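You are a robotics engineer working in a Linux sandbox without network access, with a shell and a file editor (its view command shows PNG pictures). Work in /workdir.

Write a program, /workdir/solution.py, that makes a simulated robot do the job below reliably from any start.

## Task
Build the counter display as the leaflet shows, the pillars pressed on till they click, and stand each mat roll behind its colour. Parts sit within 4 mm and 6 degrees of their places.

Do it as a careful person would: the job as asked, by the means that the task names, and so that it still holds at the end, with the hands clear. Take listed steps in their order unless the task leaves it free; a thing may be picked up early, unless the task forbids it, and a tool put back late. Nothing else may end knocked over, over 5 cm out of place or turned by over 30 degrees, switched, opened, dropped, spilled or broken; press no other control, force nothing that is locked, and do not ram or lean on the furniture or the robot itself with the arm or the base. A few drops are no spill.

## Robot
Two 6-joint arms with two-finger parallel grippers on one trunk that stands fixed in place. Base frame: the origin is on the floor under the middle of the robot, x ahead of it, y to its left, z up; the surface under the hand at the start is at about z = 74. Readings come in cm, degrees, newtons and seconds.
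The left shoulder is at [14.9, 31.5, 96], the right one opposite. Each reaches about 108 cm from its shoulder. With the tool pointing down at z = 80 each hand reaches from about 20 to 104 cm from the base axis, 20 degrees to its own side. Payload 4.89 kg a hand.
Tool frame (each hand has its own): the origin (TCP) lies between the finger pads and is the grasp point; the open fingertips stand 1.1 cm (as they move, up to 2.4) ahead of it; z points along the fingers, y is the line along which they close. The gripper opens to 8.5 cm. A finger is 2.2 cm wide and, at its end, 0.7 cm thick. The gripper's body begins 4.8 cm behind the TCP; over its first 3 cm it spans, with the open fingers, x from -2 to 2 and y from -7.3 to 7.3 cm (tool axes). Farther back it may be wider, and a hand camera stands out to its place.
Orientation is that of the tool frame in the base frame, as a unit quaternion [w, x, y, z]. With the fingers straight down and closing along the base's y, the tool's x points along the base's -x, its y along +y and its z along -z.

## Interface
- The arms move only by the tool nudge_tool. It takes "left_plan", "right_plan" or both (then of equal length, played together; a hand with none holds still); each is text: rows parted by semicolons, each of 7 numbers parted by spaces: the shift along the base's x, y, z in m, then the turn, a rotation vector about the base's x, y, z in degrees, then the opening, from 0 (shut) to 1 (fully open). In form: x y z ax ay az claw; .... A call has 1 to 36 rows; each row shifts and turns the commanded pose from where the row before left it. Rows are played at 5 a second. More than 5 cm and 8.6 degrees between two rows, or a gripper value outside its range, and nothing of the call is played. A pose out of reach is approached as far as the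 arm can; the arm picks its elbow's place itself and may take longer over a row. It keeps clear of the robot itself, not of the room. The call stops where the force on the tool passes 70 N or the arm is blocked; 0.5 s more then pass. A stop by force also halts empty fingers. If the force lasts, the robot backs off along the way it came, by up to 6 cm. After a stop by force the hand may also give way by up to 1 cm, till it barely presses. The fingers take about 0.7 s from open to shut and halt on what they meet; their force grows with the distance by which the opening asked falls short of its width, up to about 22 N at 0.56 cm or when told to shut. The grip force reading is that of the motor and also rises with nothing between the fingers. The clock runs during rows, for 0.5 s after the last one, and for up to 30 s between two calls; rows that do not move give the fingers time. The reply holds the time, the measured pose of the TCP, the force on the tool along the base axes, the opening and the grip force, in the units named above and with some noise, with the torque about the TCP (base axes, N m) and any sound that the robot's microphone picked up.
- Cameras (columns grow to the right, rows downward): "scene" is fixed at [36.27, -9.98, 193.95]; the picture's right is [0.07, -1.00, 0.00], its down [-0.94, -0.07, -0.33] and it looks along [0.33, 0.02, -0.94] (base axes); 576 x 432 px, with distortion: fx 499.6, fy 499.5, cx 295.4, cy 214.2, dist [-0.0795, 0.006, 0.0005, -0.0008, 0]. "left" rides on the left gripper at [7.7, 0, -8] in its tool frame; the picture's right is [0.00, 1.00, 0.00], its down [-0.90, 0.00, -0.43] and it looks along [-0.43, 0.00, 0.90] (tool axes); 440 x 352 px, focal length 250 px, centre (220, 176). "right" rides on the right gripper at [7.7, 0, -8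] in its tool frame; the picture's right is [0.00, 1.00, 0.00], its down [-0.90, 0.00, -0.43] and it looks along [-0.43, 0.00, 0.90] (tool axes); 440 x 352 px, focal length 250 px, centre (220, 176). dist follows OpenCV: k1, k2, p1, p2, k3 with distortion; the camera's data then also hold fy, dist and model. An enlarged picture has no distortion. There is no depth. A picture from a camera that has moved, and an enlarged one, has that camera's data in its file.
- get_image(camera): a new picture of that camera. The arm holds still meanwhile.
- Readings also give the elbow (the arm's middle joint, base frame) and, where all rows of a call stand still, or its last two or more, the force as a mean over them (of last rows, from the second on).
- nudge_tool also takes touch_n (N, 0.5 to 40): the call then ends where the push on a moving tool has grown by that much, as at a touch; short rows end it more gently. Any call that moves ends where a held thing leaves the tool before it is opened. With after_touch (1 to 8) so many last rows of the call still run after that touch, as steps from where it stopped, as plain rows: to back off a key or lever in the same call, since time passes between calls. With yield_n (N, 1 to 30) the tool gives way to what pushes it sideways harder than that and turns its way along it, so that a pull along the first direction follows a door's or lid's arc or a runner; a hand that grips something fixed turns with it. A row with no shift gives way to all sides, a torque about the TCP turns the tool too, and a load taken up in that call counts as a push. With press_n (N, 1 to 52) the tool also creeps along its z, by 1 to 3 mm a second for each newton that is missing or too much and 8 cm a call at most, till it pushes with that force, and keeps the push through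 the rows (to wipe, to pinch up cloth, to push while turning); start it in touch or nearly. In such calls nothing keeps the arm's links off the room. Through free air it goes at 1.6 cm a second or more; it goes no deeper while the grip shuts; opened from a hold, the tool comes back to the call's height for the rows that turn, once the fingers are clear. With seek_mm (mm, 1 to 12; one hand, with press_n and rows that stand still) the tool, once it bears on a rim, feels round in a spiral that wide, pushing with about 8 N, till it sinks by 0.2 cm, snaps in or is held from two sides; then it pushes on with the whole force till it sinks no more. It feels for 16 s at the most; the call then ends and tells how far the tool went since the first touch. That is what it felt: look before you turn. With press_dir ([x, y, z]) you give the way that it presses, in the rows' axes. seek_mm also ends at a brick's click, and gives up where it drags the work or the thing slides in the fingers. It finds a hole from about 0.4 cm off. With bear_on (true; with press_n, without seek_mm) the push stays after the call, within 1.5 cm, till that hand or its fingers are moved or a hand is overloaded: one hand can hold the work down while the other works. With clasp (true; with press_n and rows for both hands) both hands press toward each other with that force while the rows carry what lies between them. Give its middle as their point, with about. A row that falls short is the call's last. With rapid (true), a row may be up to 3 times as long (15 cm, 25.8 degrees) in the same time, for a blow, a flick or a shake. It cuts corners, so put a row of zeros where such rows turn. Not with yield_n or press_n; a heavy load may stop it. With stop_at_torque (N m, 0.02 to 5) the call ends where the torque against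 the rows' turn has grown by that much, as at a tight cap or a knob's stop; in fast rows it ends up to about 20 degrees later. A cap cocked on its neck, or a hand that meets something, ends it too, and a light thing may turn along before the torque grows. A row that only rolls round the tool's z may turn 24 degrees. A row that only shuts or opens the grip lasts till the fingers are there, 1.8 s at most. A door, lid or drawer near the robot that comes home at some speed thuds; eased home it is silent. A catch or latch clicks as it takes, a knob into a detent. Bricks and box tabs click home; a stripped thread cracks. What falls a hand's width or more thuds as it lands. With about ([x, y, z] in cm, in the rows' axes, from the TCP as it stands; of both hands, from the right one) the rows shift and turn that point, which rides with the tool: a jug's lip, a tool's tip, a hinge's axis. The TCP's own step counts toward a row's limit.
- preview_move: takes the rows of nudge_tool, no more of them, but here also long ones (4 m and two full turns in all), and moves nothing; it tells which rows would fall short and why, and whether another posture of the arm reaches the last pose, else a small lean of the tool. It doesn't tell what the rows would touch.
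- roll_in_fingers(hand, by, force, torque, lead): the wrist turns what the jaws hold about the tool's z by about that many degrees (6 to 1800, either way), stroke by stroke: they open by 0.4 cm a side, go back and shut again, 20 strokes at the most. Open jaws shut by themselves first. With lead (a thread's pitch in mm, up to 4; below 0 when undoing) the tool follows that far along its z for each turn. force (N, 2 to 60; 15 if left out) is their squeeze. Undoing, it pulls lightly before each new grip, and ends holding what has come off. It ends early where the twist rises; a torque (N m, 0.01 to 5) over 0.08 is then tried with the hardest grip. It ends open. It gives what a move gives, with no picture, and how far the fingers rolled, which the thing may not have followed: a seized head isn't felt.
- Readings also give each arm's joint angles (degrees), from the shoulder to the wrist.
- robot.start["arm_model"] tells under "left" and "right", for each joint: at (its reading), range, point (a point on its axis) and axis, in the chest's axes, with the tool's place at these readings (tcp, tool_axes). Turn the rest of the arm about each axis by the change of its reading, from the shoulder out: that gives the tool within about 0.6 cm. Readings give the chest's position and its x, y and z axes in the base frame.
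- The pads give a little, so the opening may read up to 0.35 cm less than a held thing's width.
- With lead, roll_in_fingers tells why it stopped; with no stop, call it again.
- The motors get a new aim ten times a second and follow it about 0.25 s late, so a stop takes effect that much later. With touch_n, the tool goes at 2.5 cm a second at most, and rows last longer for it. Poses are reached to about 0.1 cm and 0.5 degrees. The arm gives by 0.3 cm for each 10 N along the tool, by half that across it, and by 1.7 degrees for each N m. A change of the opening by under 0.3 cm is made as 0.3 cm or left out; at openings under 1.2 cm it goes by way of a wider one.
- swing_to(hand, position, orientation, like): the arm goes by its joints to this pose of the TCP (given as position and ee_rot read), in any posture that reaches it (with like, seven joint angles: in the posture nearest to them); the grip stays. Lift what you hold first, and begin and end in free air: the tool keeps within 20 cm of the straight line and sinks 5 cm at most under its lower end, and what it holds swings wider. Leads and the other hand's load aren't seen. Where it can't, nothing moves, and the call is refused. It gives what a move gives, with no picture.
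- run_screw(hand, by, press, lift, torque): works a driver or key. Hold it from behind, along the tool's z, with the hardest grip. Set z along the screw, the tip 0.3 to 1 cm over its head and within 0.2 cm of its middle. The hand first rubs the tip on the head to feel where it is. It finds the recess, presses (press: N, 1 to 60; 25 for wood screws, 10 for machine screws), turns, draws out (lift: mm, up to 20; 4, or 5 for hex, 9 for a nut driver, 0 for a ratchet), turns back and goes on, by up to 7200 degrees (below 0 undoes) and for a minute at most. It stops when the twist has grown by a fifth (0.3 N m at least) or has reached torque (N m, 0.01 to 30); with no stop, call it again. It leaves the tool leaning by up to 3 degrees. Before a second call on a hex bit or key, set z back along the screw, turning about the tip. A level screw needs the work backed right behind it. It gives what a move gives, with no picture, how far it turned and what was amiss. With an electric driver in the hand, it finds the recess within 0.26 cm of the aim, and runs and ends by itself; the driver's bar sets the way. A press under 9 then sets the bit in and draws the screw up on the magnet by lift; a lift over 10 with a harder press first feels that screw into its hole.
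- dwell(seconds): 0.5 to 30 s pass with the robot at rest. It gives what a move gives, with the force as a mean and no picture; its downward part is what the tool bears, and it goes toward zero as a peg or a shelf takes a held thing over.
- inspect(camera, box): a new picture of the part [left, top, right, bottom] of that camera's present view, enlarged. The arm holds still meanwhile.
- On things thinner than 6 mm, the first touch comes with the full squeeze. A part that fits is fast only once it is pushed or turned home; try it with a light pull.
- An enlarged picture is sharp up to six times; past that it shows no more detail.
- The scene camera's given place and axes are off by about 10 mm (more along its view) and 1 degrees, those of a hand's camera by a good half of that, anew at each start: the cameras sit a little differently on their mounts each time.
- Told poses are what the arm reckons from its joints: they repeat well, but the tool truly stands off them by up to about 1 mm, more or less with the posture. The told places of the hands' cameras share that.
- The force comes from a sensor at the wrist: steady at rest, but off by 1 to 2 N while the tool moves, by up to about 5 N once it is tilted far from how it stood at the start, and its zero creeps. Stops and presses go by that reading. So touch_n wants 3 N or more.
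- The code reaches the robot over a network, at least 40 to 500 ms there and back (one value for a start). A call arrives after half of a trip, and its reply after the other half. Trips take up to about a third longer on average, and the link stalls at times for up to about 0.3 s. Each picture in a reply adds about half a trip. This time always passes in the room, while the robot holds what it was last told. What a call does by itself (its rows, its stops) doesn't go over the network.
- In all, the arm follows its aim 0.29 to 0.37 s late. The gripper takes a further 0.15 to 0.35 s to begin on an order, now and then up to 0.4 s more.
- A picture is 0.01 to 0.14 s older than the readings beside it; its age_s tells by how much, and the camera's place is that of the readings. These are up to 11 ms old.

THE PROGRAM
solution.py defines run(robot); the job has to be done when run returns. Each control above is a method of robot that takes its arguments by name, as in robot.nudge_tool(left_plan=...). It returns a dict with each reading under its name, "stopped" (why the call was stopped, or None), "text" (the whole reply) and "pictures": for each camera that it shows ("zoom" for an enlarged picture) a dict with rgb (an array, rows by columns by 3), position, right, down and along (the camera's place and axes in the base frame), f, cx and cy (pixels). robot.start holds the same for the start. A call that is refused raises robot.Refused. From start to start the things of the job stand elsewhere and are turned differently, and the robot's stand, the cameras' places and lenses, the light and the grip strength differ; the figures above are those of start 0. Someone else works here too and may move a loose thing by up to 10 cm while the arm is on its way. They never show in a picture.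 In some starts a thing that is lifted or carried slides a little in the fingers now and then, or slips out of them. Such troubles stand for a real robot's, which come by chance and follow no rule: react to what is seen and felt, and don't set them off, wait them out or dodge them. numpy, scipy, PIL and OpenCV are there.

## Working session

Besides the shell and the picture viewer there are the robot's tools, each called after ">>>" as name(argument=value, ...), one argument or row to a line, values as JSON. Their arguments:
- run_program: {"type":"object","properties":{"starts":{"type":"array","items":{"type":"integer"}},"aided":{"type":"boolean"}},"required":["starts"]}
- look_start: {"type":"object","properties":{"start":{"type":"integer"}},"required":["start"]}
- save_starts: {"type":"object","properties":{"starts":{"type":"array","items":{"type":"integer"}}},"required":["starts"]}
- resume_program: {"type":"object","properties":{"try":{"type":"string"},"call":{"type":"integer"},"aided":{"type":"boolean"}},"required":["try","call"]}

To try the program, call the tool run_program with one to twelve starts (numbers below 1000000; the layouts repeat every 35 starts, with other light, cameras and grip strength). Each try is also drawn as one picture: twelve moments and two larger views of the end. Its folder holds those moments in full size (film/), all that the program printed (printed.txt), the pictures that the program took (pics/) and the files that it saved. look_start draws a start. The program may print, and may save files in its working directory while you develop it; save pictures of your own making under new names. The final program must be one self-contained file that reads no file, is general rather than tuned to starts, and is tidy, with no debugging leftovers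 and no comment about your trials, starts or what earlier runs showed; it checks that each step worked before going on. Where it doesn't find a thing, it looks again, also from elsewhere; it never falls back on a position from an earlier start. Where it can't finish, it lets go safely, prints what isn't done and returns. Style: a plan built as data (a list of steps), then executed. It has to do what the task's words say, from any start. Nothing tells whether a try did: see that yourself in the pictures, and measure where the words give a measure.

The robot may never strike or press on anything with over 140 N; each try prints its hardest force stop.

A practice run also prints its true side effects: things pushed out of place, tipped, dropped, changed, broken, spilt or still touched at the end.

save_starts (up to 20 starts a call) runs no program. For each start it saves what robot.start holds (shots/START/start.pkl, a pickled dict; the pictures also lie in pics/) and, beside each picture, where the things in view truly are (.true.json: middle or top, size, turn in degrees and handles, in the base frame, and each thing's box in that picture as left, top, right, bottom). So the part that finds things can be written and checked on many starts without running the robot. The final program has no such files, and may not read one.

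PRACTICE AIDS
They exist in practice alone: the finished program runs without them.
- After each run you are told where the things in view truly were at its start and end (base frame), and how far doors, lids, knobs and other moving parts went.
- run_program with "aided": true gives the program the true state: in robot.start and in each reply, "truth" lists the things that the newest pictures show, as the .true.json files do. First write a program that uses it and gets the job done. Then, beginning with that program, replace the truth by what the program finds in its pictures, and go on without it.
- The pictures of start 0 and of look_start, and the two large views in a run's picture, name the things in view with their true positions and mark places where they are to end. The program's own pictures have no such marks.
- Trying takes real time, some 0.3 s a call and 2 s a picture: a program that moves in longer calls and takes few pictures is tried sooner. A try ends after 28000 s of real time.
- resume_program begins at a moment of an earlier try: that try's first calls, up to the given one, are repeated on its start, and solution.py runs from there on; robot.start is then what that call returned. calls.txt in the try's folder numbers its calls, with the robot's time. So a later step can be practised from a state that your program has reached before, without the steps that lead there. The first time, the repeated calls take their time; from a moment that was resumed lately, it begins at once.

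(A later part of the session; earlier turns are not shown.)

```bash
cd /workdir && cat src/p5_cell.py; cat dev.py wrap.py mkdev.sh; ls runs | grep 045
```

```text
# ---------------------------------------------------------------- the workplace

# Poses of the right hand; the left one's are their mirror images.
PARKED = shift(45, -55, 110) @ DOWN
OVERVIEWS = [shift(60, -25, 113) @ pointing(0, 5), shift(77, -38, 111) @ pointing(90, 0),
             shift(75, -8, 110) @ pointing(-90, 0)]
OTHER_VIEWS = [shift(62, -46, 112) @ pointing(0, 5), shift(86, -24, 112) @ pointing(0, 10, 140),
               shift(66, -4, 112) @ pointing(10, 5)]
LOOSE = ["leaflet", "deck", "card", *COLUMNS, *COLUMNS, "roll holder"] + ["pillar"] * 4


def mirrored(side, pose):
    return MIRROR[side] @ pose @ MIRROR[side]


class Workplace:
    """The two arms and what is known of the things on the table."""

    def __init__(self, robot):
        self.arms = {side: Arm(robot, side) for side in MIRROR}
        self.things = [UNSEEN]
        self.display = []  # the base and the parts that sit on it
        self.table = None  # the outline of the table top, as far as it was seen
        self.tried, self.setbacks = [], 0  # the grips and the troubles of the present step
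        self.dice = np.random.default_rng(0)

    def other(self, arm):
        return next(other for other in self.arms.values() if other is not arm)

    def loaded(self):
        return [arm for arm in self.arms.values() if arm.load]

    def all_but(self, *excepted):
        return [thing for thing in self.things if thing not in excepted]

    def loose(self, kind):
        return [thing for thing in self.all_but(*self.display) if thing.kind == kind]

    def carrier(self):
        """The part of the display that the next parts go into."""
        return next((part for part in self.display if part.kind == "deck"), self.display[0])

    def seat(self, place):
        """A place on the base, told from the carrier."""
        return inv(self.carrier().pose) @ self.display[0].pose @ place

    def marks(self):
        """The parts that show best where the display stands."""
        return self.display if self.carrier().kind == "base" else [self.carrier()]

    def is_over_table(self, thing):
        corners = thing.solids()[0].corners()
        return min(cv2.pointPolygonTest(self.table, corner[:2].tolist(), True) for corner in corners) >= 0

    # ---- moving

    def gaps(self, arm):
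        carried, things = arm.carried(), self.all_but(arm.load) + [THE_TABLE]
        other = self.other(arm).balls()
        return lambda tools: clearance(arm.side, tools, carried, things, other)

    def travel(self, arm, goal, opening=None):
        arm.take_way(route(arm.side, arm.tool, goal, self.gaps(arm)), opening)

    def park(self, arm):
        goal = mirrored(arm.side, PARKED)
        if distance(arm.tool, goal) > 2:
            self.travel(arm, goal)

    def park_both(self):
        """Parks the arms in whichever order leaves each a free way."""
        first, second = self.arms.values()
        try:
            self.park(first)
        except Trouble:
            self.park(second)
            self.park(first)
        self.park(second)

    def rise(self, arm, height):
        """Goes straight up by so much, or as far as that is free."""
        way = straight(arm.tool, shift(z=height) @ arm.tool)
        gaps = self.gaps(arm)([arm.tool] + way)
        free = np.logical_and.accumulate(gaps[1:] > min(gaps[0] - 0.1, 1.0))
        if free.any():
            arm.go(way[free.sum() - 1])

    def take_turn(self, side):
        self.park(self.other(self.arms[side]))
        return self.arms[side]

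    # ---- looking

    def view(self, arm, subjects, distances, dislike):
        """Brings the camera to a free viewpoint on these things, the one disliked least."""
        spots = np.array([subject.middle() for subject in subjects])
        tools = np.concatenate([viewpoints(arm.side, spots.mean(0), away) for away in distances])
        tools = tools[reachable(arm.side, tools)]
        joints, eyes = solve_arm(arm.side, tools)[0], (tools @ CAMERA)[:, :3, 3]
        sights = spots.mean(0) - eyes
        sights /= np.linalg.norm(sights, axis=1, keepdims=True)
        working = self.other(arm).balls()
        around = self.all_but(UNSEEN, *subjects) + [THE_TABLE]
        solids = [solid for thing in around for solid in thing.solids()]
        solids += [Solid(shift(*ball[:3]), np.full(3, ball[3]), 0, True) for ball in working if ball[3] > 2]
        corners = subjects[0].solids()[0].corners()
        targets = np.vstack([spots, 0.2 * spots[0] + 0.8 * corners[::len(corners) // 8]])
        hidden = np.mean([np.min([s.entry(spot, eyes, 0.7) for s in solids], 0) < 1 for spot in targets], 0)
        effort = np.abs(joints - solve_arm(arm.side, arm.tool)[0]).max(1) / 150
        costs = dislike(sights, joints) + 10 * hidden + np.nan_to_num(effort) + 3 * strain(arm.side, tools)
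        costs += self.dice.uniform(0, 2 * self.setbacks, len(costs))  # after a trouble: from elsewhere
        # The other arm may be at work: it needs room to go on downward.
        room = np.vstack([working, working - (0, 0, 6, 0)])
        free = clearance(arm.side, tools, arm.carried(), self.things + [THE_TABLE], room) > 3.5
        if not free.any():
            raise Trouble("no place to look from")
        self.travel(arm, tools[free][costs[free].argmin()])

    def overview(self, views):
        pictures = {}
        self.park_both()
        for side in MIRROR:
            arm, pictures[side] = self.take_turn(side), []
            for view in views:
                self.travel(arm, mirrored(side, view), None if arm.load else FULL_GAP)
                pictures[side].append(arm.picture())
                pictures[side][-1].blot(arm.balls()[arm.load_rows()], 1.5)
        return pictures

    def calibrate(self):
        """Finds the base and, from pictures of it all round, how the cameras sit on the hands."""
        pictures = self.overview(OVERVIEWS + OTHER_VIEWS * bool(self.setbacks))
        score, base = find_base(pictures.values())
        if score < 0.33:
            raise Trouble("the base is not to be seen")
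        for side in ("left", "right"):
            arm = self.take_turn(side)
            for roll in (85, 0, -85, -150):
                self.view(arm, [base], (36, 42),
                          lambda sights, joints: np.abs(joints[:, 5] - roll) / 20 + 4 * sights[:, 2])
                pictures[side].append(arm.picture())
        every = sum(pictures.values(), [])
        told = {side: pictures[side][0].pose for side in MIRROR}
        adjust_cameras(pictures.values(), [base])
        face_front(base, every)
        score, deck = find("deck", every, [base])
        marks = [base, deck] if score > 0.3 else [base]
        adjust_cameras(pictures.values(), marks, FINE)
        enough = 0.6 - 0.1 * self.setbacks  # if it stays low, the camera is blurry
        if min(support(own, [base], marks) for own in pictures.values()) < enough:
            raise Trouble("the pictures of the base do not agree")
        for side, arm in self.arms.items():
            arm.mount = arm.mount @ inv(told[side]) @ pictures[side][0].pose
            arm.hand_margin = 0.35
        self.display, self.things = [base], [UNSEEN] + marks
        self.table = cv2.convexHull(np.float32(GRID[table_share(every, [], 6) > 0.75]))
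        return every

    def survey(self, pictures=None):
        """Brings what is known up to date; looks from elsewhere too if anything is missing."""
        pictures = pictures or sum(self.overview(OVERVIEWS).values(), [])
        if not self.locate(pictures):
            self.things.append(UNSEEN)
            self.locate(pictures + sum(self.overview(OTHER_VIEWS).values(), []))

    def locate(self, pictures):
        """Keeps the things that are where they were and searches for the rest; True if none lack."""
        held = [arm.load for arm in self.loaded()]
        scene = self.all_but(UNSEEN, *held)
        complete = self.locate_display(pictures, scene)
        if complete:
            self.display = [part for part in self.display if part.kind not in (*COLUMNS, "card")
                            or support(pictures, [part], scene, 0.8 if part.kind == "card" else 0.3) > 0.3]
        known = self.display + held + [
            thing for thing in self.all_but(UNSEEN, *self.display, *held)
            if thing.kind == "card holder" or follow(pictures, [thing], [thing], scene)]
        for number, kind in enumerate(LOOSE):
            if sum(thing.kind == kind for thing in known) <= LOOSE[:number].count(kind):
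                thing = look_for(kind, pictures, known, self.setbacks and kind in HANDLING)
                if not thing:
                    complete = False
                    known += self.loose(kind) if kind == "leaflet" else []
                    continue
                known.append(thing)
                if kind == "card" and np.allclose(thing.pose[2, 2:], (1, TABLE_TOP + 1.6)):
                    known = [other for other in known if other.kind != "card holder"]
                    known.append(Thing("card holder", thing.pose @ shift(z=-1.6)))
        self.things = known
        for thing in self.all_but(*self.display):
            if thing.kind in COLUMNS:
                follow(pictures, [thing], [thing], known)
        return complete

    def locate_display(self, pictures, scene):
        carrier = self.carrier()
        if follow(pictures, self.marks(), self.display, scene):
            return True
        height = carrier.pose[2, 3] - TABLE_TOP
        _, layers, yaws = RESTS[carrier.kind][0]
        rest = shift(z=height), [(level + height, colours) for level, colours in layers], yaws
        held = [arm.load for arm in self.loaded()]
        score, found = find(carrier.kind, pictures, held, [rest])
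        if score < 0.15:
            return False
        if carrier.kind == "base":
            face_front(found, pictures)
        motion = found.pose @ inv(carrier.pose)
        for part in self.display:
            part.pose = motion @ part.pose
        return follow(pictures, self.marks(), self.display, self.display + held)
import glob,pickle,time,numpy as np,cv2
from sheet import sheet
np.set_printoptions(precision=2,suppress=True,linewidth=170)
exec(''.join(open(f).read() for f in sorted(glob.glob('/workdir/src/p*.py'))))
STARTS=(1,2,3,5,6,9,10,11,14,17,18,22)
def told(shot):
    T=np.eye(4); u,_,v=np.linalg.svd(np.column_stack([shot['right'],shot['down'],shot['along']])); T[:3,:3]=u@v; T[:3,3]=shot['position']; return T
def dataset(s):
    S=pickle.load(open(f'/workdir/runs/008_start{s}/shots.pkl','rb')); P=[]
    for side in('right','left'):
        q=[p for p in S if p['side']==side]
        off=np.mean([(told(p)@inv(CAMERA))[:3,3]-p['p'] for p in q],0)
        for p in q:
            cam=shift(*-off)@told(p); pic=Picture(p,cam,np.ones(3,np.float32)); pic.side=side; pic.tag=p['tag']; pic.rgb=p['rgb']; pic.told=cam.copy()
            b=hand_balls(p['gap']); b[:,:3]=apply(cam@inv(CAMERA),b[:,:3]); pic.blot(b,0.5); P.append(pic)
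    T={(t['name'],tuple(t['centre'])):t for p in S for t in p['truth']}
    return P,list(T.values())
PAL=np.zeros((256,3),np.uint8)
for k,c in zip((TABLE,FLOOR,WHITE,DARK,WOOD,RED,PINK,PURPLE),((90,130,220),(0,120,0),(255,255,255),(60,60,60),(220,160,60),(255,0,0),(255,150,200),(130,0,200))): PAL[k]=c
def overlay(pic,things,scene,span=.15,scale=1):
    im=cv2.resize(pic.rgb,None,fx=scale,fy=scale,interpolation=cv2.INTER_CUBIC)
    for t in things:
        if t.kind=='card holder': continue
        P,N,C=expected_edges(pic,t,scene)
        if not len(P): continue
        o,seen=measure_edges(pic,P,N,C,span)
        for u,a,b in zip(pic.project(P)[0],o,seen):
            cv2.circle(im,tuple(np.int32((u+.5)*scale).tolist()),1,(0,255,0) if np.isfinite(a) else (255,0,255) if b else (255,255,0),-1)
    return im


# ================================================================ development wrapper
import pickle, time, traceback
_LOG = open('log.txt', 'w'); _PICS = []; _STATE = {'clock': 0, 'truth': {}, 'depth': 0, 'calls': 0}
np.set_printoptions(formatter={'float_kind': lambda v: f'{v:.2f}'.replace('0.', '.', int(abs(v) < .995)).replace('-.00', '0').replace('.00', '0' if abs(v) < .5 else '')}, linewidth=200)
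def log(*a):
    print(f"{_STATE['clock']:6.1f} #{_STATE['calls']:<3}" + ' ' * _STATE['depth'], *a, file=_LOG, flush=True)
class _Spy:
    def __init__(s, r): s.r = r; s.start = r.start; s.Refused = r.Refused
    def __getattr__(s, n):
        def call(**k):
            r = getattr(s.r, n)(**k); _STATE['calls'] += 1
            _STATE['clock'] = r.get('clock', _STATE['clock'])
            if r.get('truth') is not None and r.get('pictures'): _STATE['truth'] = r['truth']
            if n == 'nudge_tool':
                side = 'left' if 'left_plan' in k else 'right'
                if r['stopped'] or r.get('heard') or 'touch_n' in k or 'seek_mm' in k:
                    log('.', side[0], k.get('touch_n') or ('SEEK' if 'seek_mm' in k else None), str(r['stopped'])[:0 if 'as was asked' in str(r['stopped']) else 200], 'heard' if r.get('heard') else '', r.get('heard') or '', 'p', r[side + '_position'], 'F', r[side + '_wrist_force'], 'gap', r[side + '_finger_gap'])
            return r
        return call
_pinit = Picture.__init__
def _pi(s, shot, pose, gains):
    _pinit(s, shot, pose, gains); s.shot = shot; s.number = len(_PICS); s.truth = _STATE['truth']; _PICS.append(s)
Picture.__init__ = _pi
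_NAMES = {'base': 'display base', 'deck': 'hole deck', 'card': 'header card', 'pillar': 'pillar', 'roll holder': 'roll holder', 'leaflet': 'leaflet'}
def _terr(t, pics):
    c = apply(t.pose, [0, 0, {'pillar': 3.55, 'leaflet': 13.25, 'base': 1.5, 'deck': 1.3, 'roll holder': 1.6}.get(t.kind, 7.5)])
    q = min((x for p in pics for x in (p.truth or []) if x['name'] == _NAMES.get(t.kind, 'mat roll')), key=lambda x: np.linalg.norm(c - x['centre']), default=None)
    return '' if q is None else f"err {c - q['centre']}" + (f" yaw {(yaw_of(t.pose) - q['yaw'] + 90) % 180 - 90:.1f}" if t.kind in ('base', 'deck', 'card') else '') + f" tilt {np.degrees(np.arccos(min(1, abs(t.pose[2, 2])))):.1f}/{q['tilt']}"
_SNAPS = []
def _snap(tag, pics, things, scene):
    _SNAPS.append((tag, [(p.number, p.pose.copy(), p.labels == 0) for p in pics[:6]], [scene.index(t) if t in scene else None for t in things], [(t.kind, t.pose.copy(), t.squeeze) for t in scene]))
def _wrap(owner, name, after=None):
    f = getattr(owner, name) if isinstance(owner, type) else owner[name]
    def g(*a, **k):
        pre = after(a, None, None) if after else None
        _STATE['depth'] += 1
        try: r = f(*a, **k)
        except Trouble as e:
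            if not getattr(e, 'told', 0): log('!!', name, type(e).__name__, e); e.told = 1
            raise
        finally: _STATE['depth'] -= 1
        if after: after(a, r, pre or True)
        return r
    setattr(owner, name, g) if isinstance(owner, type) else owner.__setitem__(name, g)
def _a_settle(a, r, pre):
    t = a[1][0]
    if pre is None: return [t.pose]
    if len(a) < 5 and (len(a[0]) <= 4 or not r):
        log('settle', t.kind, r, 'pic', a[0][0].number, 'moved', (t.pose - pre[0])[:3, 3], f'sup {support(a[0], a[1], a[3]):.2f}', _terr(t, a[0]))
        _snap('settle', a[0], a[1], list(a[3]))
def _a_sight(a, r, pre):
    w, arm = a[0], a[1]
    if pre is None: return [arm.in_hand, w.carrier().pose, len(_PICS)]
    P = _PICS[pre[2]:]; d = arm.in_hand @ inv(pre[0])
    log('sight', r, 'pic', pre[2], 'inhand', d[:3, 3], turn_between(np.eye(4), d), f'sup {support(P, [arm.load], w.things):.2f}', 'carrier', (w.carrier().pose - pre[1])[:2, 3], f'{yaw_of(w.carrier().pose @ inv(pre[1])):.2f} sup {support(P, w.marks(), w.things):.2f}', _terr(arm.load, P), '|', _terr(w.carrier(), P).split(' tilt')[0])
    _snap('sight', P, [arm.load] + w.marks(), list(w.things))
def _a_check(a, r, pre):
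    pass
_cs = check_seat
def check_seat(work, arm, part, seat):
    n = len(_PICS)
    lean = None
    try: lean = _cs(work, arm, part, seat); return lean
    finally:
        P = _PICS[n:]; d = inv(work.carrier().pose @ seat) @ part.pose
        log('CHECK pic', n, *(('off', d[:3, 3], turn_between(np.eye(4), d)) if lean is None else ('lean', np.degrees(lean[:2]))), f'sup {support(P, [part], work.things):.2f} carrier {support(P, work.marks(), work.things):.2f}', _terr(part, P))
        _snap('check', P, [part] + work.marks(), list(work.things))
def _a_pick(a, r, pre):
    if pre is None:
        G = a[2].handling.grips[a[3]][1]
        log('PICK', a[2].part.kind, a[1].side, 'grip', a[3], f'tilt {np.degrees(np.arctan2(G[0, 2], -G[2, 2])):.0f}', 'at', a[2].part.pose[:3, 3], f'cost {a[2].best(a[1].side, a[3])[0]:.1f}')
def _a_locate(a, r, pre):
    if pre is not None:
        log('LOCATE', r, ' '.join(f'{t.kind[:4]}{"*" * (t in a[0].display)} {support(a[1], [t], a[0].things):.2f}' + (' ' + _terr(t, a[1])[4:].split(']')[0] + ']' if max([0] + [abs(float(v)) for v in _terr(t, a[1])[5:].split(']')[0].split()]) > .3 else '') for t in a[0].things if t.kind not in ('card holder', 'unseen')))
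        _snap('locate', a[1], [t for t in a[0].things if t.kind not in ('card holder', 'unseen')], list(a[0].things))
def _a_step(a, r, pre):
    if pre is None: log('STEP', a[1].name)
_wrap(globals(), 'follow', _a_settle); _wrap(Workplace, 'locate', _a_locate)
_wrap(globals(), 'sight_in', _a_sight); _wrap(globals(), 'pick_up', _a_pick); _wrap(globals(), 'approach'); _wrap(globals(), 'fit_part', _a_step)
for _n in ('travel', 'calibrate', 'survey', 'view'): _wrap(Workplace, _n)
for _n in _EXTRA: _wrap(globals(), _n, lambda a, r, pre, _n=_n: log(_n, '->', r if isinstance(r, bool) else '') if pre and _n not in ('hover', 'put_in', 'check_seat', 'fetch') else None)
def _final():
    tr = {}
    for p in _PICS[-6:]:
        for x in p.truth or []: tr[x['name'], tuple(np.round(x['centre'], 0))] = x
    base = next((x for x in tr.values() if x['name'] == 'display base'), None)
    if base is None: return
    B = inv(shift(*base['centre'][:2], 74) @ turn(z=base['yaw'])); out = []; ok = 0
    want = {'pillar': [(x, y, 5.55) for x, y in STUDS], 'hole deck': [(0, 0, 9.3)], 'header card': [(0, s * SLOT, 16.1) for s in (1, -1)], 'mat roll': [(x, s * y, 8.7) for x, y in RECESSES for s in (1, -1)]}
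    for x in tr.values():
        if x['name'] in want:
            e = min((apply(B, x['centre']) - w for w in want[x['name']]), key=np.linalg.norm)
            out.append(f"{x['name'].split()[-1][:4]} {np.linalg.norm(e):.2f}/{x['tilt']}")
    log('FINAL', ' '.join(sorted(out)))
_run = run
def run(robot):
    t0 = time.time()
    try: _run(_Spy(robot))
    except Exception: log(traceback.format_exc()); print(traceback.format_exc()[-400:])
    try: _final()
    except Exception: log(traceback.format_exc())
    log('END', f'real {time.time() - t0:.0f}s cpu {time.process_time():.0f}s pics {len(_PICS)}')
    pickle.dump(([dict(p.shot, pose=p.pose, gains=p.gains, truth=p.truth) for p in _PICS], _SNAPS), open('dev.pkl', 'wb'))
#!/bin/bash
cd /workdir; (cat src/p*.py; echo; echo "_EXTRA=[n for n in ('press_home','examine','slide_free','set_upright','press_with_fingertips','move_over','put_down','set_down','final_check','free_hands','hover','put_in','check_seat','fetch') if n in globals()]"; cat wrap.py) > solution.py; python3 -m py_compile solution.py
045_start25
045_start26
045_start27
045_start28
045_start29
045_start30
045_start31
045_start32
045_start33
045_start34
```

```bash
cd /workdir && cat src/p3_vision.py
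```

```text
# ---------------------------------------------------------------- pictures

TABLE_COLOUR = np.array([120, 150, 180], np.float32)
HUES = [(TABLE, -0.22, 0.18), (FLOOR, -0.27, -0.21), (WHITE, 0.02, -0.03), (WOOD, 0.22, -0.32),
        (RED, 1.0, -0.08), (PINK, 0.45, 0.13), (PURPLE, 0.4, 0.45), (PURPLE, 0.8, 0.7)]


def white_balance(colour, usual):
    """The gains that give the table its known colour; the usual ones where it hardly shows."""
    red, green, blue = colour.transpose(2, 0, 1)
    table = (blue > 1.2 * red) & (blue > 1.07 * green) & (green > 1.06 * red) & (blue > 80)
    return TABLE_COLOUR / np.median(colour[table], axis=0) if table.mean() > 0.15 else usual


def colour_labels(colour, clipped):
    """What each pixel shows. A channel that is clipped may in truth be brighter than it reads."""
    logs, misfit = np.log(colour + 6).transpose(2, 0, 1), []
    for _, redder, bluer in HUES:
        levels = np.stack([logs[0] - redder, logs[1], logs[2] - bluer])
        red, green, blue = np.where(clipped, 0.25 * levels + 0.75 * levels.max(0), levels)
        misfit.append((red - green) ** 2 + (blue - green) ** 2)
    labels = np.array([hue[0] for hue in HUES], np.uint8)[np.argmin(misfit, axis=0)]
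    light, blueness = colour.mean(2), logs[2] - logs[0]
    labels[(labels == WHITE) & (blueness > 0.08) & (light < 215) & ~clipped[0]] = TABLE
    labels[(labels & (WHITE | TABLE) > 0) & (light < 112 - 115 * blueness.clip(0, 0.5))] = DARK
    labels[clipped.all(0)] = WHITE
    return labels


class Picture:
    """A hand camera's picture: its colours, their labels and the camera's pose."""

    def __init__(self, shot, pose, gains):
        self.pose, self.focal = pose, shot["f"]
        self.centre = np.array([shot["cx"], shot["cy"]]) - 0.5
        self.size = np.array(shot["rgb"].shape[1::-1])
        colour = cv2.GaussianBlur(np.float32(shot["rgb"]), (0, 0), 0.7)
        self.gains = white_balance(colour, gains)
        self.colour = colour * self.gains
        self.labels = colour_labels(self.colour, colour.transpose(2, 0, 1) > 240)

    def project(self, points):
        local = (points - self.pose[:3, 3]) @ self.pose[:3, :3]
        depth = np.maximum(local[..., 2], 0.5)
        return self.focal * local[..., :2] / depth[..., None] + self.centre, depth

    def ahead(self, solid):
        """The corners of that part of a solid which lies ahead of the camera."""
        corners = solid.corners()
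        depth = (corners - self.pose[:3, 3]) @ self.pose[:3, 2] - 2
        front = depth > 0
        share = depth[front, None] / (depth[front, None] - depth[~front])
        cuts = corners[front, None] + share[..., None] * (corners[~front] - corners[front, None])
        return np.vstack([corners[front], cuts.reshape(-1, 3)])

    def read(self, image, pixels, mode=cv2.INTER_NEAREST):
        return cv2.remap(image, np.float32(pixels), None, mode, borderValue=0)

    def rays(self, step):
        """The directions, in the camera's frame, through the middles of squares so many pixels wide."""
        columns, rows = np.meshgrid(*(np.arange((step - 1) / 2, length, step) for length in self.size))
        rays = np.dstack([columns - self.centre[0], rows - self.centre[1], 0 * rows + self.focal])
        return rays / np.linalg.norm(rays, axis=2, keepdims=True)

    def blot(self, balls, margin):
        """Takes the labels off what these balls cover."""
        centres = apply(inv(self.pose), balls[:, :3])
        ahead = (centres[:, 2] > 0) & (np.linalg.norm(centres, axis=1) > balls[:, 3] + 3)
        centres, radii = centres[ahead], balls[ahead, 3] + margin
        along = self.rays(4) @ centres.T
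        covered = np.uint8(((centres ** 2).sum(1) - along ** 2 < radii ** 2).any(2))
        self.labels[cv2.resize(covered, self.size.tolist(), interpolation=cv2.INTER_NEAREST) > 0] = 0

    def labels_without(self, solids):
        labels = self.labels.copy()
        for corners in map(self.ahead, solids):
            if len(corners):
                hull = cv2.convexHull(np.int32(self.project(corners)[0] + 0.5))
                cv2.fillConvexPoly(labels, hull, 0)
                cv2.polylines(labels, [hull], True, 0, 3)
        return labels


# ---------------------------------------------------------------- searching the table

CELL = 0.5
GRID = np.stack(np.meshgrid(np.arange(48, 135, CELL), np.arange(-66, 66, CELL), indexing="ij"), -1)


def at_height(flat, height):
    return np.concatenate([flat, np.full(flat.shape[:-1] + (1,), TABLE_TOP + height)], -1)


def evidence(pictures, known, height, colours):
    """For each place at this height, how many pictures show: anything, these colours, others."""
    masks = [solid for thing in known for solid in thing.solids()
             if (solid.colours or WHITE | DARK | TABLE) & colours
             or solid.corners()[:, 2].max() > TABLE_TOP + height + 1]
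    points = at_height(GRID, height)
    labels = np.stack([p.read(p.labels_without(masks), p.project(points)[0]) for p in pictures])
    shown = (labels > 0, labels & colours > 0, (labels > 0) & (labels & (colours | FLOOR) == 0))
    return [np.float32(count.sum(0)) for count in shown]


def mean_over(region, counts):
    return cv2.filter2D(counts, -1, np.float32(region / region.sum()), borderType=cv2.BORDER_CONSTANT)


def table_share(pictures, known, width):
    """For each place, how much of a square this wide around it shows the bare table."""
    seen, table, _ = evidence(pictures, known, 0.0, TABLE)
    square = np.ones((int(width / CELL) | 1,) * 2)
    return mean_over(square, table / np.maximum(seen, 1)) / (mean_over(square, seen.clip(0, 1)) + 0.1)


def search(pictures, known, kind, rest, layers, yaws):
    """The likeliest places for a thing that rests so: its sections filled, their surroundings not."""
    reach = int((np.linalg.norm(Thing(kind, rest).corners()[:, :2], axis=1).max() + 2) / CELL)
    steps = np.arange(-reach, reach + 1) * CELL
    window = np.stack(np.meshgrid(steps, steps, indexing="ij"), -1)
    counts = [evidence(pictures, known, *layer) for layer in layers]
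    on_table = table_share(pictures, known, 12 + 2 * reach * CELL) > 0.12
    totals = []
    for yaw in yaws:
        thing, total = Thing(kind, shift(z=TABLE_TOP) @ turn(z=yaw) @ rest), 0
        for (height, _), (seen, alike, other) in zip(layers, counts):
            points = at_height(window, height)
            gap = thing.gap(points)
            for hole in thing.solids(HOLES):
                off_centre = np.linalg.norm((points - hole.pose[:3, 3])[..., :2], axis=-1)
                gap = np.maximum(gap, hole.half[0] - off_centre)
            inside, around = gap < 0.1, (gap > 0.4) & (gap < 1.4)
            filled = mean_over(inside, alike) / (mean_over(inside, seen) + 0.4)
            clear = (mean_over(around, other) + 0.1) / (mean_over(around, seen) + 0.2)
            total = total + on_table * filled * clear / len(layers)
        totals.append(total)
    best, turns = np.max(totals, axis=0), np.argmax(totals, axis=0)
    for _ in range(4):
        cell = np.unravel_index(best.argmax(), best.shape)
        pose = shift(*GRID[cell], TABLE_TOP) @ turn(z=yaws[turns[cell]]) @ rest
        yield best[cell], Thing(kind, pose)
        best = best * (np.linalg.norm(GRID - GRID[cell], axis=-1) > reach * CELL)


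# ---------------------------------------------------------------- fitting outlines

ROUGH, FINE = (1.2, 0.8, 0.5, 0.3), (0.5, 0.3, 0.2, 0.15)  # how far off edges are sought, in turn


def shows_edge_on(picture, solid):
    """Whether a solid is a thin board whose face hardly shows in the picture."""
    eye = apply(inv(solid.pose), picture.pose[:3, 3])
    away = np.linalg.norm(eye)
    facing = abs(eye[solid.half.argmin()]) / away
    breadth = 2 * np.median(solid.half) * facing * picture.focal / away
    return not solid.is_rod and solid.half.min() < 0.25 and (facing < 0.2 or breadth < 6)


def outline(picture, solid):
    """Points on a solid's outline and the outward directions there in the picture."""
    corners = picture.ahead(solid)
    if not len(corners) or shows_edge_on(picture, solid):
        return np.zeros((0, 3)), np.zeros((0, 2))
    pixels = picture.project(corners)[0]
    first = cv2.convexHull(np.float32(pixels), returnPoints=False)[:, 0]
    second = np.roll(first, -1)
    sides = pixels[second] - pixels[first]
    lengths = np.hypot(*sides.T) + 1e-9
    normals = sides[:, ::-1] * [1, -1] / lengths[:, None]
    lengths = np.minimum(lengths, 900)
    ends = np.cumsum(lengths)
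    along = np.linspace(0, ends[-1], int(max(ends[-1] / 6, 20)), endpoint=False)
    side = np.searchsorted(ends, along)
    left = ((ends[side] - along) / lengths[side])[:, None]
    return corners[first[side]] * left + corners[second[side]] * (1 - left), normals[side]


def hole_outline(picture, hole):
    """Points on the rim of what shows through a hole, and the directions into it."""
    corners = hole.corners()
    rims = picture.project(corners)[0].reshape(2, -1, 2)
    tangents = (np.roll(rims, -1, 1) - np.roll(rims, 1, 1)).reshape(-1, 2)
    normals = tangents[:, ::-1] * [1, -1] / (np.hypot(*tangents.T)[:, None] + 1e-9)
    normals *= np.sign((normals * (rims.mean(1, keepdims=True) - rims).reshape(-1, 2)).sum(1))[:, None]
    eye, local = apply(inv(hole.pose), picture.pose[:3, 3]), apply(inv(hole.pose), corners)
    opposite = local + (eye - local) * (2 * local[:, 2:] / (local[:, 2:] - eye[2]))
    shows = np.hypot(*opposite[:, :2].T) < hole.half[0]
    return corners[shows], normals[shows]


def expected_edges(picture, thing, scene):
    """The points of a thing's outline that should show: point, direction and inner colours."""
    eye, parts = picture.pose[:3, 3], []
    own = thing.solids()
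    around = [solid for other in scene if other is not thing for solid in other.solids()]
    rims = [(s, s, *outline(picture, s)) for s in own if s.colours]
    rims += [(own[0], hole, *hole_outline(picture, hole)) for hole in thing.solids(HOLES)]
    for owner, rim, points, normals in rims:
        pixels = picture.project(points)[0]
        inside = ((pixels > 3) & (pixels < picture.size - 4)).all(1)
        parts += [np.column_stack([points, normals, np.full((len(points), 2), [
            rim.colours, next(k for k, s in enumerate(own) if s is owner)])])[inside]]
    edges = np.vstack(parts)
    edges = edges[::len(edges) // 400 + 1]
    points, normals, colours, owners = edges[:, :3], edges[:, 3:5], np.uint8(edges[:, 5]), edges[:, 6]
    pixels, depth = picture.project(points)
    beside = points + (normals @ picture.pose[:3, :2].T) * (3 * depth / picture.focal)[:, None]
    solids = own + around
    others = owners != np.arange(len(solids))[:, None]
    margins = [-0.06] * len(own) + [0.1] * len(around)
    hidden = np.array([s.entry(eye, points, m) for s, m in zip(solids, margins)]) < 1 - 0.3 / depth
    behind = np.where(others, [s.entry(eye, beside, 0 if s.colours else -0.03) for s in solids], np.inf)
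    backdrop = np.array([s.colours for s in solids])[behind.argmin(0)] * np.isfinite(behind.min(0))
    shows = ~(hidden & others).any(0) & ((backdrop == 0) | (colours & backdrop != backdrop))
    return points[shows], normals[shows], colours[shows]


def measure_edges(picture, points, normals, colours, span):
    """How many pixels outward of each point its edge lies: NaN if none, nothing if unseen."""
    pixels, depth = picture.project(points)
    reach = np.maximum(span * picture.focal / depth, 2.0)
    steps = np.arange(-int(2 * reach.max()) - 6, int(2 * reach.max()) + 7) / 2
    lines = pixels[:, None] + steps[:, None] * normals[:, None]
    across = (normals[:, ::-1] * [1, -1])[:, None]
    profile = sum(picture.read(picture.colour, lines + k * across, cv2.INTER_LINEAR) for k in (-1, 0, 1))
    labels = picture.read(picture.labels, lines)
    change = (profile[:, 6:-4] - profile[:, 4:-6]) / 3
    tint = profile[:, :-10] / (np.linalg.norm(profile[:, :-10], axis=2, keepdims=True) + 1)
    slope = np.linalg.norm(change - 0.78 * tint * (change * tint).sum(2, keepdims=True), axis=2)
    dark, white = colours[:, None] == DARK, colours[:, None] == WHITE
    inner, outer = labels[:, :-10], labels[:, 10:]
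    outer = np.where(white & (outer & GAUDY > 0), 0, outer)  # a tag's rim would pass for the base's edge
    steps = steps[5:-5]
    step_out = (inner & colours[:, None] > 0) & (outer & colours[:, None] == 0) & (outer > 0)
    # The pillars mirror their surroundings and the base's sides are white too: there the shade tells.
    light = np.log(profile[..., 2] + 1)
    drop = (light[:, :-10] - light[:, 10:]) * (outer > 0)
    dimmed = (np.maximum.accumulate(light, 1) - light)[:, :-10] > 0.12
    step_out |= dark & (inner & (DARK | TABLE | WHITE) > 0) & (drop < -0.14)
    step_out |= white & (inner == WHITE) & (drop > 0.08)
    step_out &= ~(white & dimmed)
    # In a glare the wood is nearly white, but still warmer than what is beside it.
    warmth = np.log(profile[..., 0] + 1) - light
    cooler = (warmth[:, :-10] > 0.1) & (warmth[:, 10:] < np.minimum(warmth[:, :-10] - 0.13, 0.1))
    step_out |= (colours[:, None] == WOOD) & (inner == WHITE) & (outer > 0) & cooler
    peak = (slope >= np.roll(slope, 1, 1)) & (slope >= np.roll(slope, -1, 1)) & (slope > 3)
    merit = np.sqrt(slope) * step_out * peak * np.maximum(1 - (steps / reach[:, None]) ** 2, 0)
    best, row = merit.argmax(1).clip(1, len(steps) - 2), np.arange(len(points))
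    before, top, after = (slope[row, best + k] for k in (-1, 0, 1))
    offsets = steps[best] + 0.25 * (before - after) / np.minimum(before - 2 * top + after, -1e-6)
    middle = len(steps) // 2
    seen = (inner[:, middle] > 0) & (outer[:, middle] > 0)
    return np.where(merit[row, best] > 0, offsets, np.nan), seen


class Freedom:
    """One unknown motion that things or cameras share, each about its own pivot."""

    def __init__(self, movers, spread, pivots=None):
        self.movers, self.spread = movers, np.array(spread, float)
        pivots = pivots or [mover.pose for mover in movers]
        self.pivots = [inv(mover.pose) @ pivot for mover, pivot in zip(movers, pivots)]
        self.amount = np.zeros(6)

    def effect(self, mover, points, pulls):
        if mover not in self.movers:
            return np.zeros((len(points), 6))
        frame = mover.pose @ self.pivots[self.movers.index(mover)]
        twist = np.radians(np.cross(points - frame[:3, 3], pulls))
        return np.hstack([pulls @ frame[:3, :3], twist @ frame[:3, :3]]) * self.spread

    def move(self, amount):
        self.amount += amount
        for mover, pivot in zip(self.movers, self.pivots):
            mover.pose = mover.pose @ pivot @ offset(amount * self.spread) @ inv(pivot)


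def sliding(things, spread=2.0):
    """The freedom of things that may shift and turn together on the table."""
    pivot = shift(*things[0].middle())
    spin = 0 if things[0].is_rod() and not things[0].is_lying() else 8 * spread
    return Freedom(things, [spread, spread, 0, 0, 0, spin], [pivot] * len(things))


def fit(pictures, things, freedoms, scene, spans):
    """Moves things and cameras within their freedoms till the outlines lie on the edges seen."""
    for span in spans:
        effects, errors, weights = [np.zeros((0, 6 * len(freedoms)))], [np.zeros(0)], [np.zeros(0)]
        for picture, thing in product(pictures, things):
            points, normals, colours = expected_edges(picture, thing, scene)
            if len(points) < 5:
                continue
            offsets = measure_edges(picture, points, normals, colours, span)[0]
            found = np.isfinite(offsets)
            points, normals, offsets = points[found], normals[found], offsets[found]
            pixels, depth = picture.project(points)
            slant = -((pixels - picture.centre) * normals).sum(1) / picture.focal
            pulls = np.column_stack([normals, slant]) @ picture.pose[:3, :3].T
            noise = np.hypot(0.4 * depth / picture.focal, max(0.015, (span - 0.2) / 4))
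            effect = np.hstack([f.effect(thing, points, pulls) - f.effect(picture, points, pulls)
                                for f in freedoms])
            effects.append(effect / noise[:, None])
            errors.append(offsets * depth / picture.focal / noise)
            weights.append(np.full(len(points), min(1, 30 / (len(points) + 1))))
        effect, error, weight = np.vstack(effects), np.concatenate(errors), np.concatenate(weights)
        moved = np.concatenate([f.amount for f in freedoms])
        step = np.zeros(len(moved))
        for tolerance in (8, 4, 2, 1.5, 1.5):
            trusted = effect.T * weight / (1 + ((error - effect @ step) / tolerance) ** 2) ** 2
            step = np.linalg.solve(trusted @ effect + np.eye(len(step)), trusted @ error - moved)
        for freedom, amount in zip(freedoms, step.reshape(-1, 6)):
            freedom.move(amount)


def support(pictures, things, scene, span=0.15):
    """The share of the things' outlines that is seen where it is expected."""
    found = expected = 0
    for picture, thing in product(pictures, things):
        points, normals, colours = expected_edges(picture, thing, scene)
        if len(points):
            offsets, seen = measure_edges(picture, points, normals, colours, span)
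            found, expected = found + np.isfinite(offsets[seen]).sum(), expected + seen.sum()
    return found / (expected + 5)


def best_support(pictures, part, scene, span=0.15):
    return max(support([picture], [part], scene, span) for picture in pictures)


def likeness(picture, thing):
    """The share of a thing's area in a picture that has the colours which the thing has there."""
    solids, eye = thing.solids(), picture.pose[:3, 3]
    points = eye + picture.rays(4).reshape(-1, 3) @ picture.pose[:3, :3].T
    entries = np.array([solid.entry(eye, points, 0.02 * bool(solid.colours)) for solid in solids])
    colours = np.array([solid.colours for solid in solids])[entries.argmin(0)] * np.isfinite(entries.min(0))
    labels = picture.labels[2::4, 2::4].ravel()
    return np.count_nonzero(labels & colours) / (np.count_nonzero(labels * colours) + 1)


def needed(thing):
    """The support that confirms a thing. The deck needs more: a hole further on it looks alike."""
    return 0.72 if thing.kind == "deck" else 0.45


def follow(pictures, things, group, scene, spread=2.0):
    """Fits things near their place, and the group that moves along; tells whether they are there."""
    before, results = [member.pose for member in group], []
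    for spans, doubt in ((FINE, 0), ((1.2, 0.8) + FINE, 0.03)):
        fit(pictures, things, [sliding(group, spread)], scene, spans)
        results.append((support(pictures, things, scene) - doubt, [member.pose for member in group]))
        for member, pose in zip(group, before):
            member.pose = pose
        if results[-1][0] > 0.85:
            break
    score, poses = max(results, key=lambda result: result[0])
    if score > needed(things[0]):
        for member, pose in zip(group, poses):
            member.pose = pose
    return score > needed(things[0])


# ---------------------------------------------------------------- finding things

ALL_ROUND, HALF_ROUND = np.arange(0, 360, 6), np.arange(0, 180, 6)


def lying(radius, length):
    return shift(-length / 2, 0, radius) @ turn(y=90)


# For each kind the ways it may rest: its pose, the sections that give it away, the turns to try.
RESTS = {
    "base": [(np.eye(4), [(1.8, WHITE)], HALF_ROUND)],
    "deck": [(shift(z=height), [(height + 0.5, WOOD)], ALL_ROUND) for height in (0, 8)],
    "roll holder": [(np.eye(4), [(3.0, WOOD)], HALF_ROUND)],
    "card": [(shift(z=1.6), [(13.1, RED), (16.1, RED)], np.arange(-180, 0, 4))],
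    "leaflet": [(np.eye(4), [(0.3, WHITE | WOOD | PINK | RED)], np.arange(-126, -53, 4))],
    "pillar": [(np.eye(4), [(h, DARK) for h in (1.0, 3.0, 5.5)], [0]),
               (lying(1.0, 7.0), [(1.0, DARK)], np.arange(0, 360, 12))],
    **{kind: [(shift(z=0.6), [(15.4, colour)], [0]),
              (lying(1.6, 15.0), [(1.6, colour | WHITE)], np.arange(0, 180, 8))]
       for kind, colour in zip(COLUMNS, (RED, PINK, PURPLE))},
}


def variants(thing):
    """The poses that a search does not tell apart."""
    if thing.kind == "leaflet":
        return [Thing(thing.kind, thing.pose @ shift(x)) for x in (0, -6, 6)]
    if thing.kind == "pillar" and thing.is_lying():
        return [thing, Thing(thing.kind, thing.pose @ shift(z=6) @ turn(x=180))]
    return [thing]


def find(kind, pictures, known, rests=None):
    """The thing of this kind that the pictures show best besides the known ones, and how well."""
    best = (0, None)
    for rest in rests or RESTS[kind]:
        for score, thing in search(pictures, known, kind, *rest):
            if score < max(best[0], 0.15):
                break
            for guess in variants(thing):
                vague = (4, 3, 2) if kind == "leaflet" else ()
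                fit(pictures, [guess], [sliding([guess], 4.0)], known, vague + ROUGH)
                merit = np.sqrt(score) * support(pictures, [guess], known, 0.2)
                best = max(best, (merit, guess), key=lambda pair: pair[0])
    return best


HEIGHTS = np.arange(0.5, 26)
FLIPS = [np.eye(4), turn(x=180), turn(y=180), turn(z=180)]


def probes(part, dice):
    """A part's most telling solid, and points around its middle that have its colour or not."""
    body = part.solids()[0]
    solids = [solid for solid in part.solids() if solid.colours and not solid.colours & WHITE]
    points = part.middle() + dice.uniform(-1, 1, (4000, 3)) * (body.half + 2 * (body.half > 0.5))
    gap = np.min([solid.gap(points) for solid in solids], axis=0)
    for hole in part.solids(HOLES):
        gap = np.maximum(gap, hole.half[0] - np.hypot(*(points - hole.pose[:3, 3]).T[:2]))
    largest = max(solids, key=lambda solid: solid.half.prod())
    points -= largest.pose[:3, 3]
    return largest, points[gap < 0.1][:80], points[(gap > 0.6) & (gap < 2)][:120]


def search_space(pictures, known, kind):
    """The likeliest poses of a part at any height and slant: it is filled, its surroundings not."""
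    part, dice = Thing(kind, np.eye(4)), np.random.default_rng(0)
    core, inside, around = probes(part, dice)
    masks = [thing for thing in known if thing.kind != "base"]
    seen, alike, _ = np.stack([evidence(pictures, masks, h, core.colours) for h in HEIGHTS], -1)
    origin, steps = np.array([*GRID[0, 0], TABLE_TOP + HEIGHTS[0]]), np.array([CELL, CELL, 1])
    size = np.linalg.norm(part.solids()[0].half)
    promise = gaussian_filter((alike / (seen + 1)) ** 3, size / 5 / steps)
    promise *= table_share(pictures, known, 12 + 2 * size)[..., None] > 0.55
    promise[..., HEIGHTS > size + max(thing.middle()[2] - TABLE_TOP for thing in known)] = 0

    def share(points, turns, middles):
        cells = (points @ turns.as_matrix().transpose(0, 2, 1) + middles[:, None] - origin) / steps
        found, shown = (map_coordinates(counts, cells.T, order=1).mean(0) for counts in (alike, seen))
        return found / (shown + 0.5)

    for _ in range(5):
        spot = np.unravel_index(promise.argmax(), promise.shape) * steps + origin
        turns, middles = Rotation.random(3000, dice), np.tile(spot, (3000, 1))
        for spread in 0.3 * 0.7 ** np.arange(9):
            turns = Rotation.from_rotvec(dice.normal(0, spread, middles.shape)) * turns
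            middles = middles + dice.normal(0, spread * size, middles.shape)
            scores = share(inside, turns, middles) * (1 - share(around, turns, middles))
            best = np.argsort(-scores)[:50].repeat(16)
            turns, middles = turns[best], middles[best]
        pose = shift(*middles[0]) @ turn(*turns[0].as_rotvec(degrees=True))
        yield [Thing(kind, pose @ flip @ inv(core.pose)) for flip in FLIPS]
        promise[np.linalg.norm(GRID - spot[:2], axis=-1) < size] = 0


def tumbling(part, spread=2.0):
    """The freedom of a part that may have come to rest in any way."""
    return Freedom([part], [spread] * 3 + [8 * spread] * 3, [shift(*part.middle())])


def find_fallen(kind, pictures, known):
    """The part of this kind that the pictures show best in any pose, and its support."""
    best = (0, None)
    for guesses in search_space(pictures, known, kind):
        for guess in guesses:
            if kind not in ("pillar", "deck") or guess.pose[2, 2] > -0.5:  # not on peg or rail
                fit(pictures, [guess], [tumbling(guess)], known, (2, 1.5) + ROUGH + FINE)
                best = max(best, (support(pictures, [guess], known, 0.2), guess), key=lambda pair: pair[0])
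        if best[0] > 0.8:
            break
    return best


def look_for(kind, pictures, known, may_have_fallen):
    """A further thing of this kind, or None."""
    score, thing = find(kind, pictures, known)
    thing = thing if score > (0.42 if kind == "pillar" else 0.2) else None
    shown = support(pictures, [thing], known, 0.2) if thing else 0
    if may_have_fallen and shown < 0.85:
        rival_shown, rival = find_fallen(kind, pictures, known)
        if rival_shown > max(shown + 0.08, 0.72 if kind in ("pillar", "deck") else 0.55):
            return rival
    return thing


def adjust_cameras(pictures, marks, spans=(2, 1.5, 1, 1, 0.7, 0.5, 0.3)):
    """Fits some things and the mount of each hand's camera, given its pictures, to each other."""
    freedoms = [Freedom(own, [0.6] * 6) for own in pictures] + [sliding([mark]) for mark in marks]
    fit(sum(pictures, []), marks, freedoms, marks, spans)


def find_base(pictures):
    """Like find, for the base in the pictures of cameras that do not sit quite as told."""
    best = (0, None)
    for score, base in search(sum(pictures, []), [], "base", *RESTS["base"][0]):
        adjusted = [[copy(picture) for picture in own] for own in pictures]
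        adjust_cameras(adjusted, [base])
        every = sum(adjusted, [])
        face_front(base, every)
        best = max(best, (score * support(every, [base], []), base), key=lambda pair: pair[0])
    return best


def face_front(base, pictures):
    """Turns the model of the base so that its recesses lie where their rims show."""
    rims = np.vstack([1.7 * circle(24) + (x, y, 1.9) for x, y in RECESSES])

    def brightness(pose):
        values = []
        for picture in pictures:
            pixels = picture.project(apply(pose, rims)[None])[0]
            light = picture.read(picture.colour, pixels, cv2.INTER_LINEAR).mean(2)
            values.append(light[picture.read(picture.labels, pixels) & (WHITE | DARK) > 0])
        return np.concatenate(values + [[255]]).mean()

    base.pose = min(base.pose, base.pose @ turn(z=180), key=brightness)
```

```bash
cd /workdir && ls runs/045_start29 runs/045_start29/pics | head -60; cat runs/045_start29/printed.txt; cat runs/045_start33/printed.txt; ls
```

```text
runs/045_start29:
calls.txt
film
film.png
pics
printed.txt
solution.py

runs/045_start29/pics:
000_left.json
000_left.png
000_right.json
000_right.png
000_scene.json
000_scene.png
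005_right.json
005_right.png
008_right.json
008_right.png
011_right.json
011_right.png
015_left.json
015_left.png
018_left.json
018_left.png
021_left.json
021_left.png
023_left.json
023_left.png
026_left.json
026_left.png
028_left.json
028_left.png
031_left.json
031_left.png
036_right.json
036_right.png
038_right.json
038_right.png
041_right.json
041_right.png
043_right.json
043_right.png
048_zoom.json
048_zoom.png
056_zoom.json
056_zoom.png
066_zoom.json
066_zoom.png
075_zoom.json
075_zoom.png
086_zoom.json
086_zoom.png
088_zoom.json
088_zoom.png
096_zoom.json
096_zoom.png
098_zoom.json
098_zoom.png
108_zoom.json
the back red roll: the red roll has slipped out of the fingers
the header card in its slot: no grip serves for the card
the header card in its slot: no grip serves for the card
the header card in its slot: no grip serves for the card
the header card in its slot: no grip serves for the card
the header card in its slot: no grip serves for the card
gave up on the header card in its slot
Not done: the header card in its slot
pillar 3 on its stud: the pillar is not where it was
the deck on the pillars: no grip serves for the deck
the deck on the pillars: no grip serves for the deck
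the deck on the pillars: no grip serves for the deck
the deck on the pillars: no grip serves for the deck
the deck on the pillars: no grip serves for the deck
gave up on the deck on the pillars
Not done: the deck on the pillars, the back red roll, the front red roll, the back pink roll, the front pink roll, the back purple roll, the front purple roll, the header card in its slot
__pycache__
cal0.py
cal1.py
cal2.py
cal3.py
cardset.pkl
col0.py
col1.py
dev.py
e1.py
e2.py
e3.py
e4.py
e5.py
e50.py
e51.py
e52.py
e53.py
e54.py
e55.py
e56.py
e57.py
e58.py
e6.py
ed.py
fake.py
final_v1.py
fit0.py
inject.py
labelset.pkl
lay.py
lib0.py
mk.sh
mkdev.sh
mkinj.sh
mont.py
o0.txt
o1.txt
o2.txt
ov0.py
pics
rollset.pkl
runs
sheet.py
shots
show.py
sm.py
solution.py
src
src_019
src_025
src_035
src_038
src_039
src_041
src_042
src_044
st.py
st2.py
start0
supset.pkl
t1.py
t10.py
t11.py
t12.py
t13.py
t14.py
t15.py
t16.py
t17.py
t18.py
t19.py
t2.py
t20.py
t21.py
t22.py
t23.py
t24.py
t25.py
t26.py
t27.py
t28.py
t29.py
t3.py
t30.py
t31.py
t32.py
t33.py
t34.py
t35.py
t36.py
t37.py
t38.py
t39.py
t4.py
t40.py
t41.py
t42.py
t43.py
t44.py
t45.py
t46.py
t47.py
t48.py
t49.py
t5.py
t50.py
t51.py
t52.py
t53.py
t54.py
t6.py
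t60.py
t61.py
t62.py
t63.py
t64.py
t65.py
t66.py
t67.py
t68.py
t69.py
t7.py
t70.py
t71.py
t72.py
t73.py
t74.py
t75.py
t76.py
t77.py
t78.py
t79.py
t8.py
t80.py
t81.py
t9.py
tab.py
truth.py
v
v.sh
wrap.py
x0.npy
z.py
```

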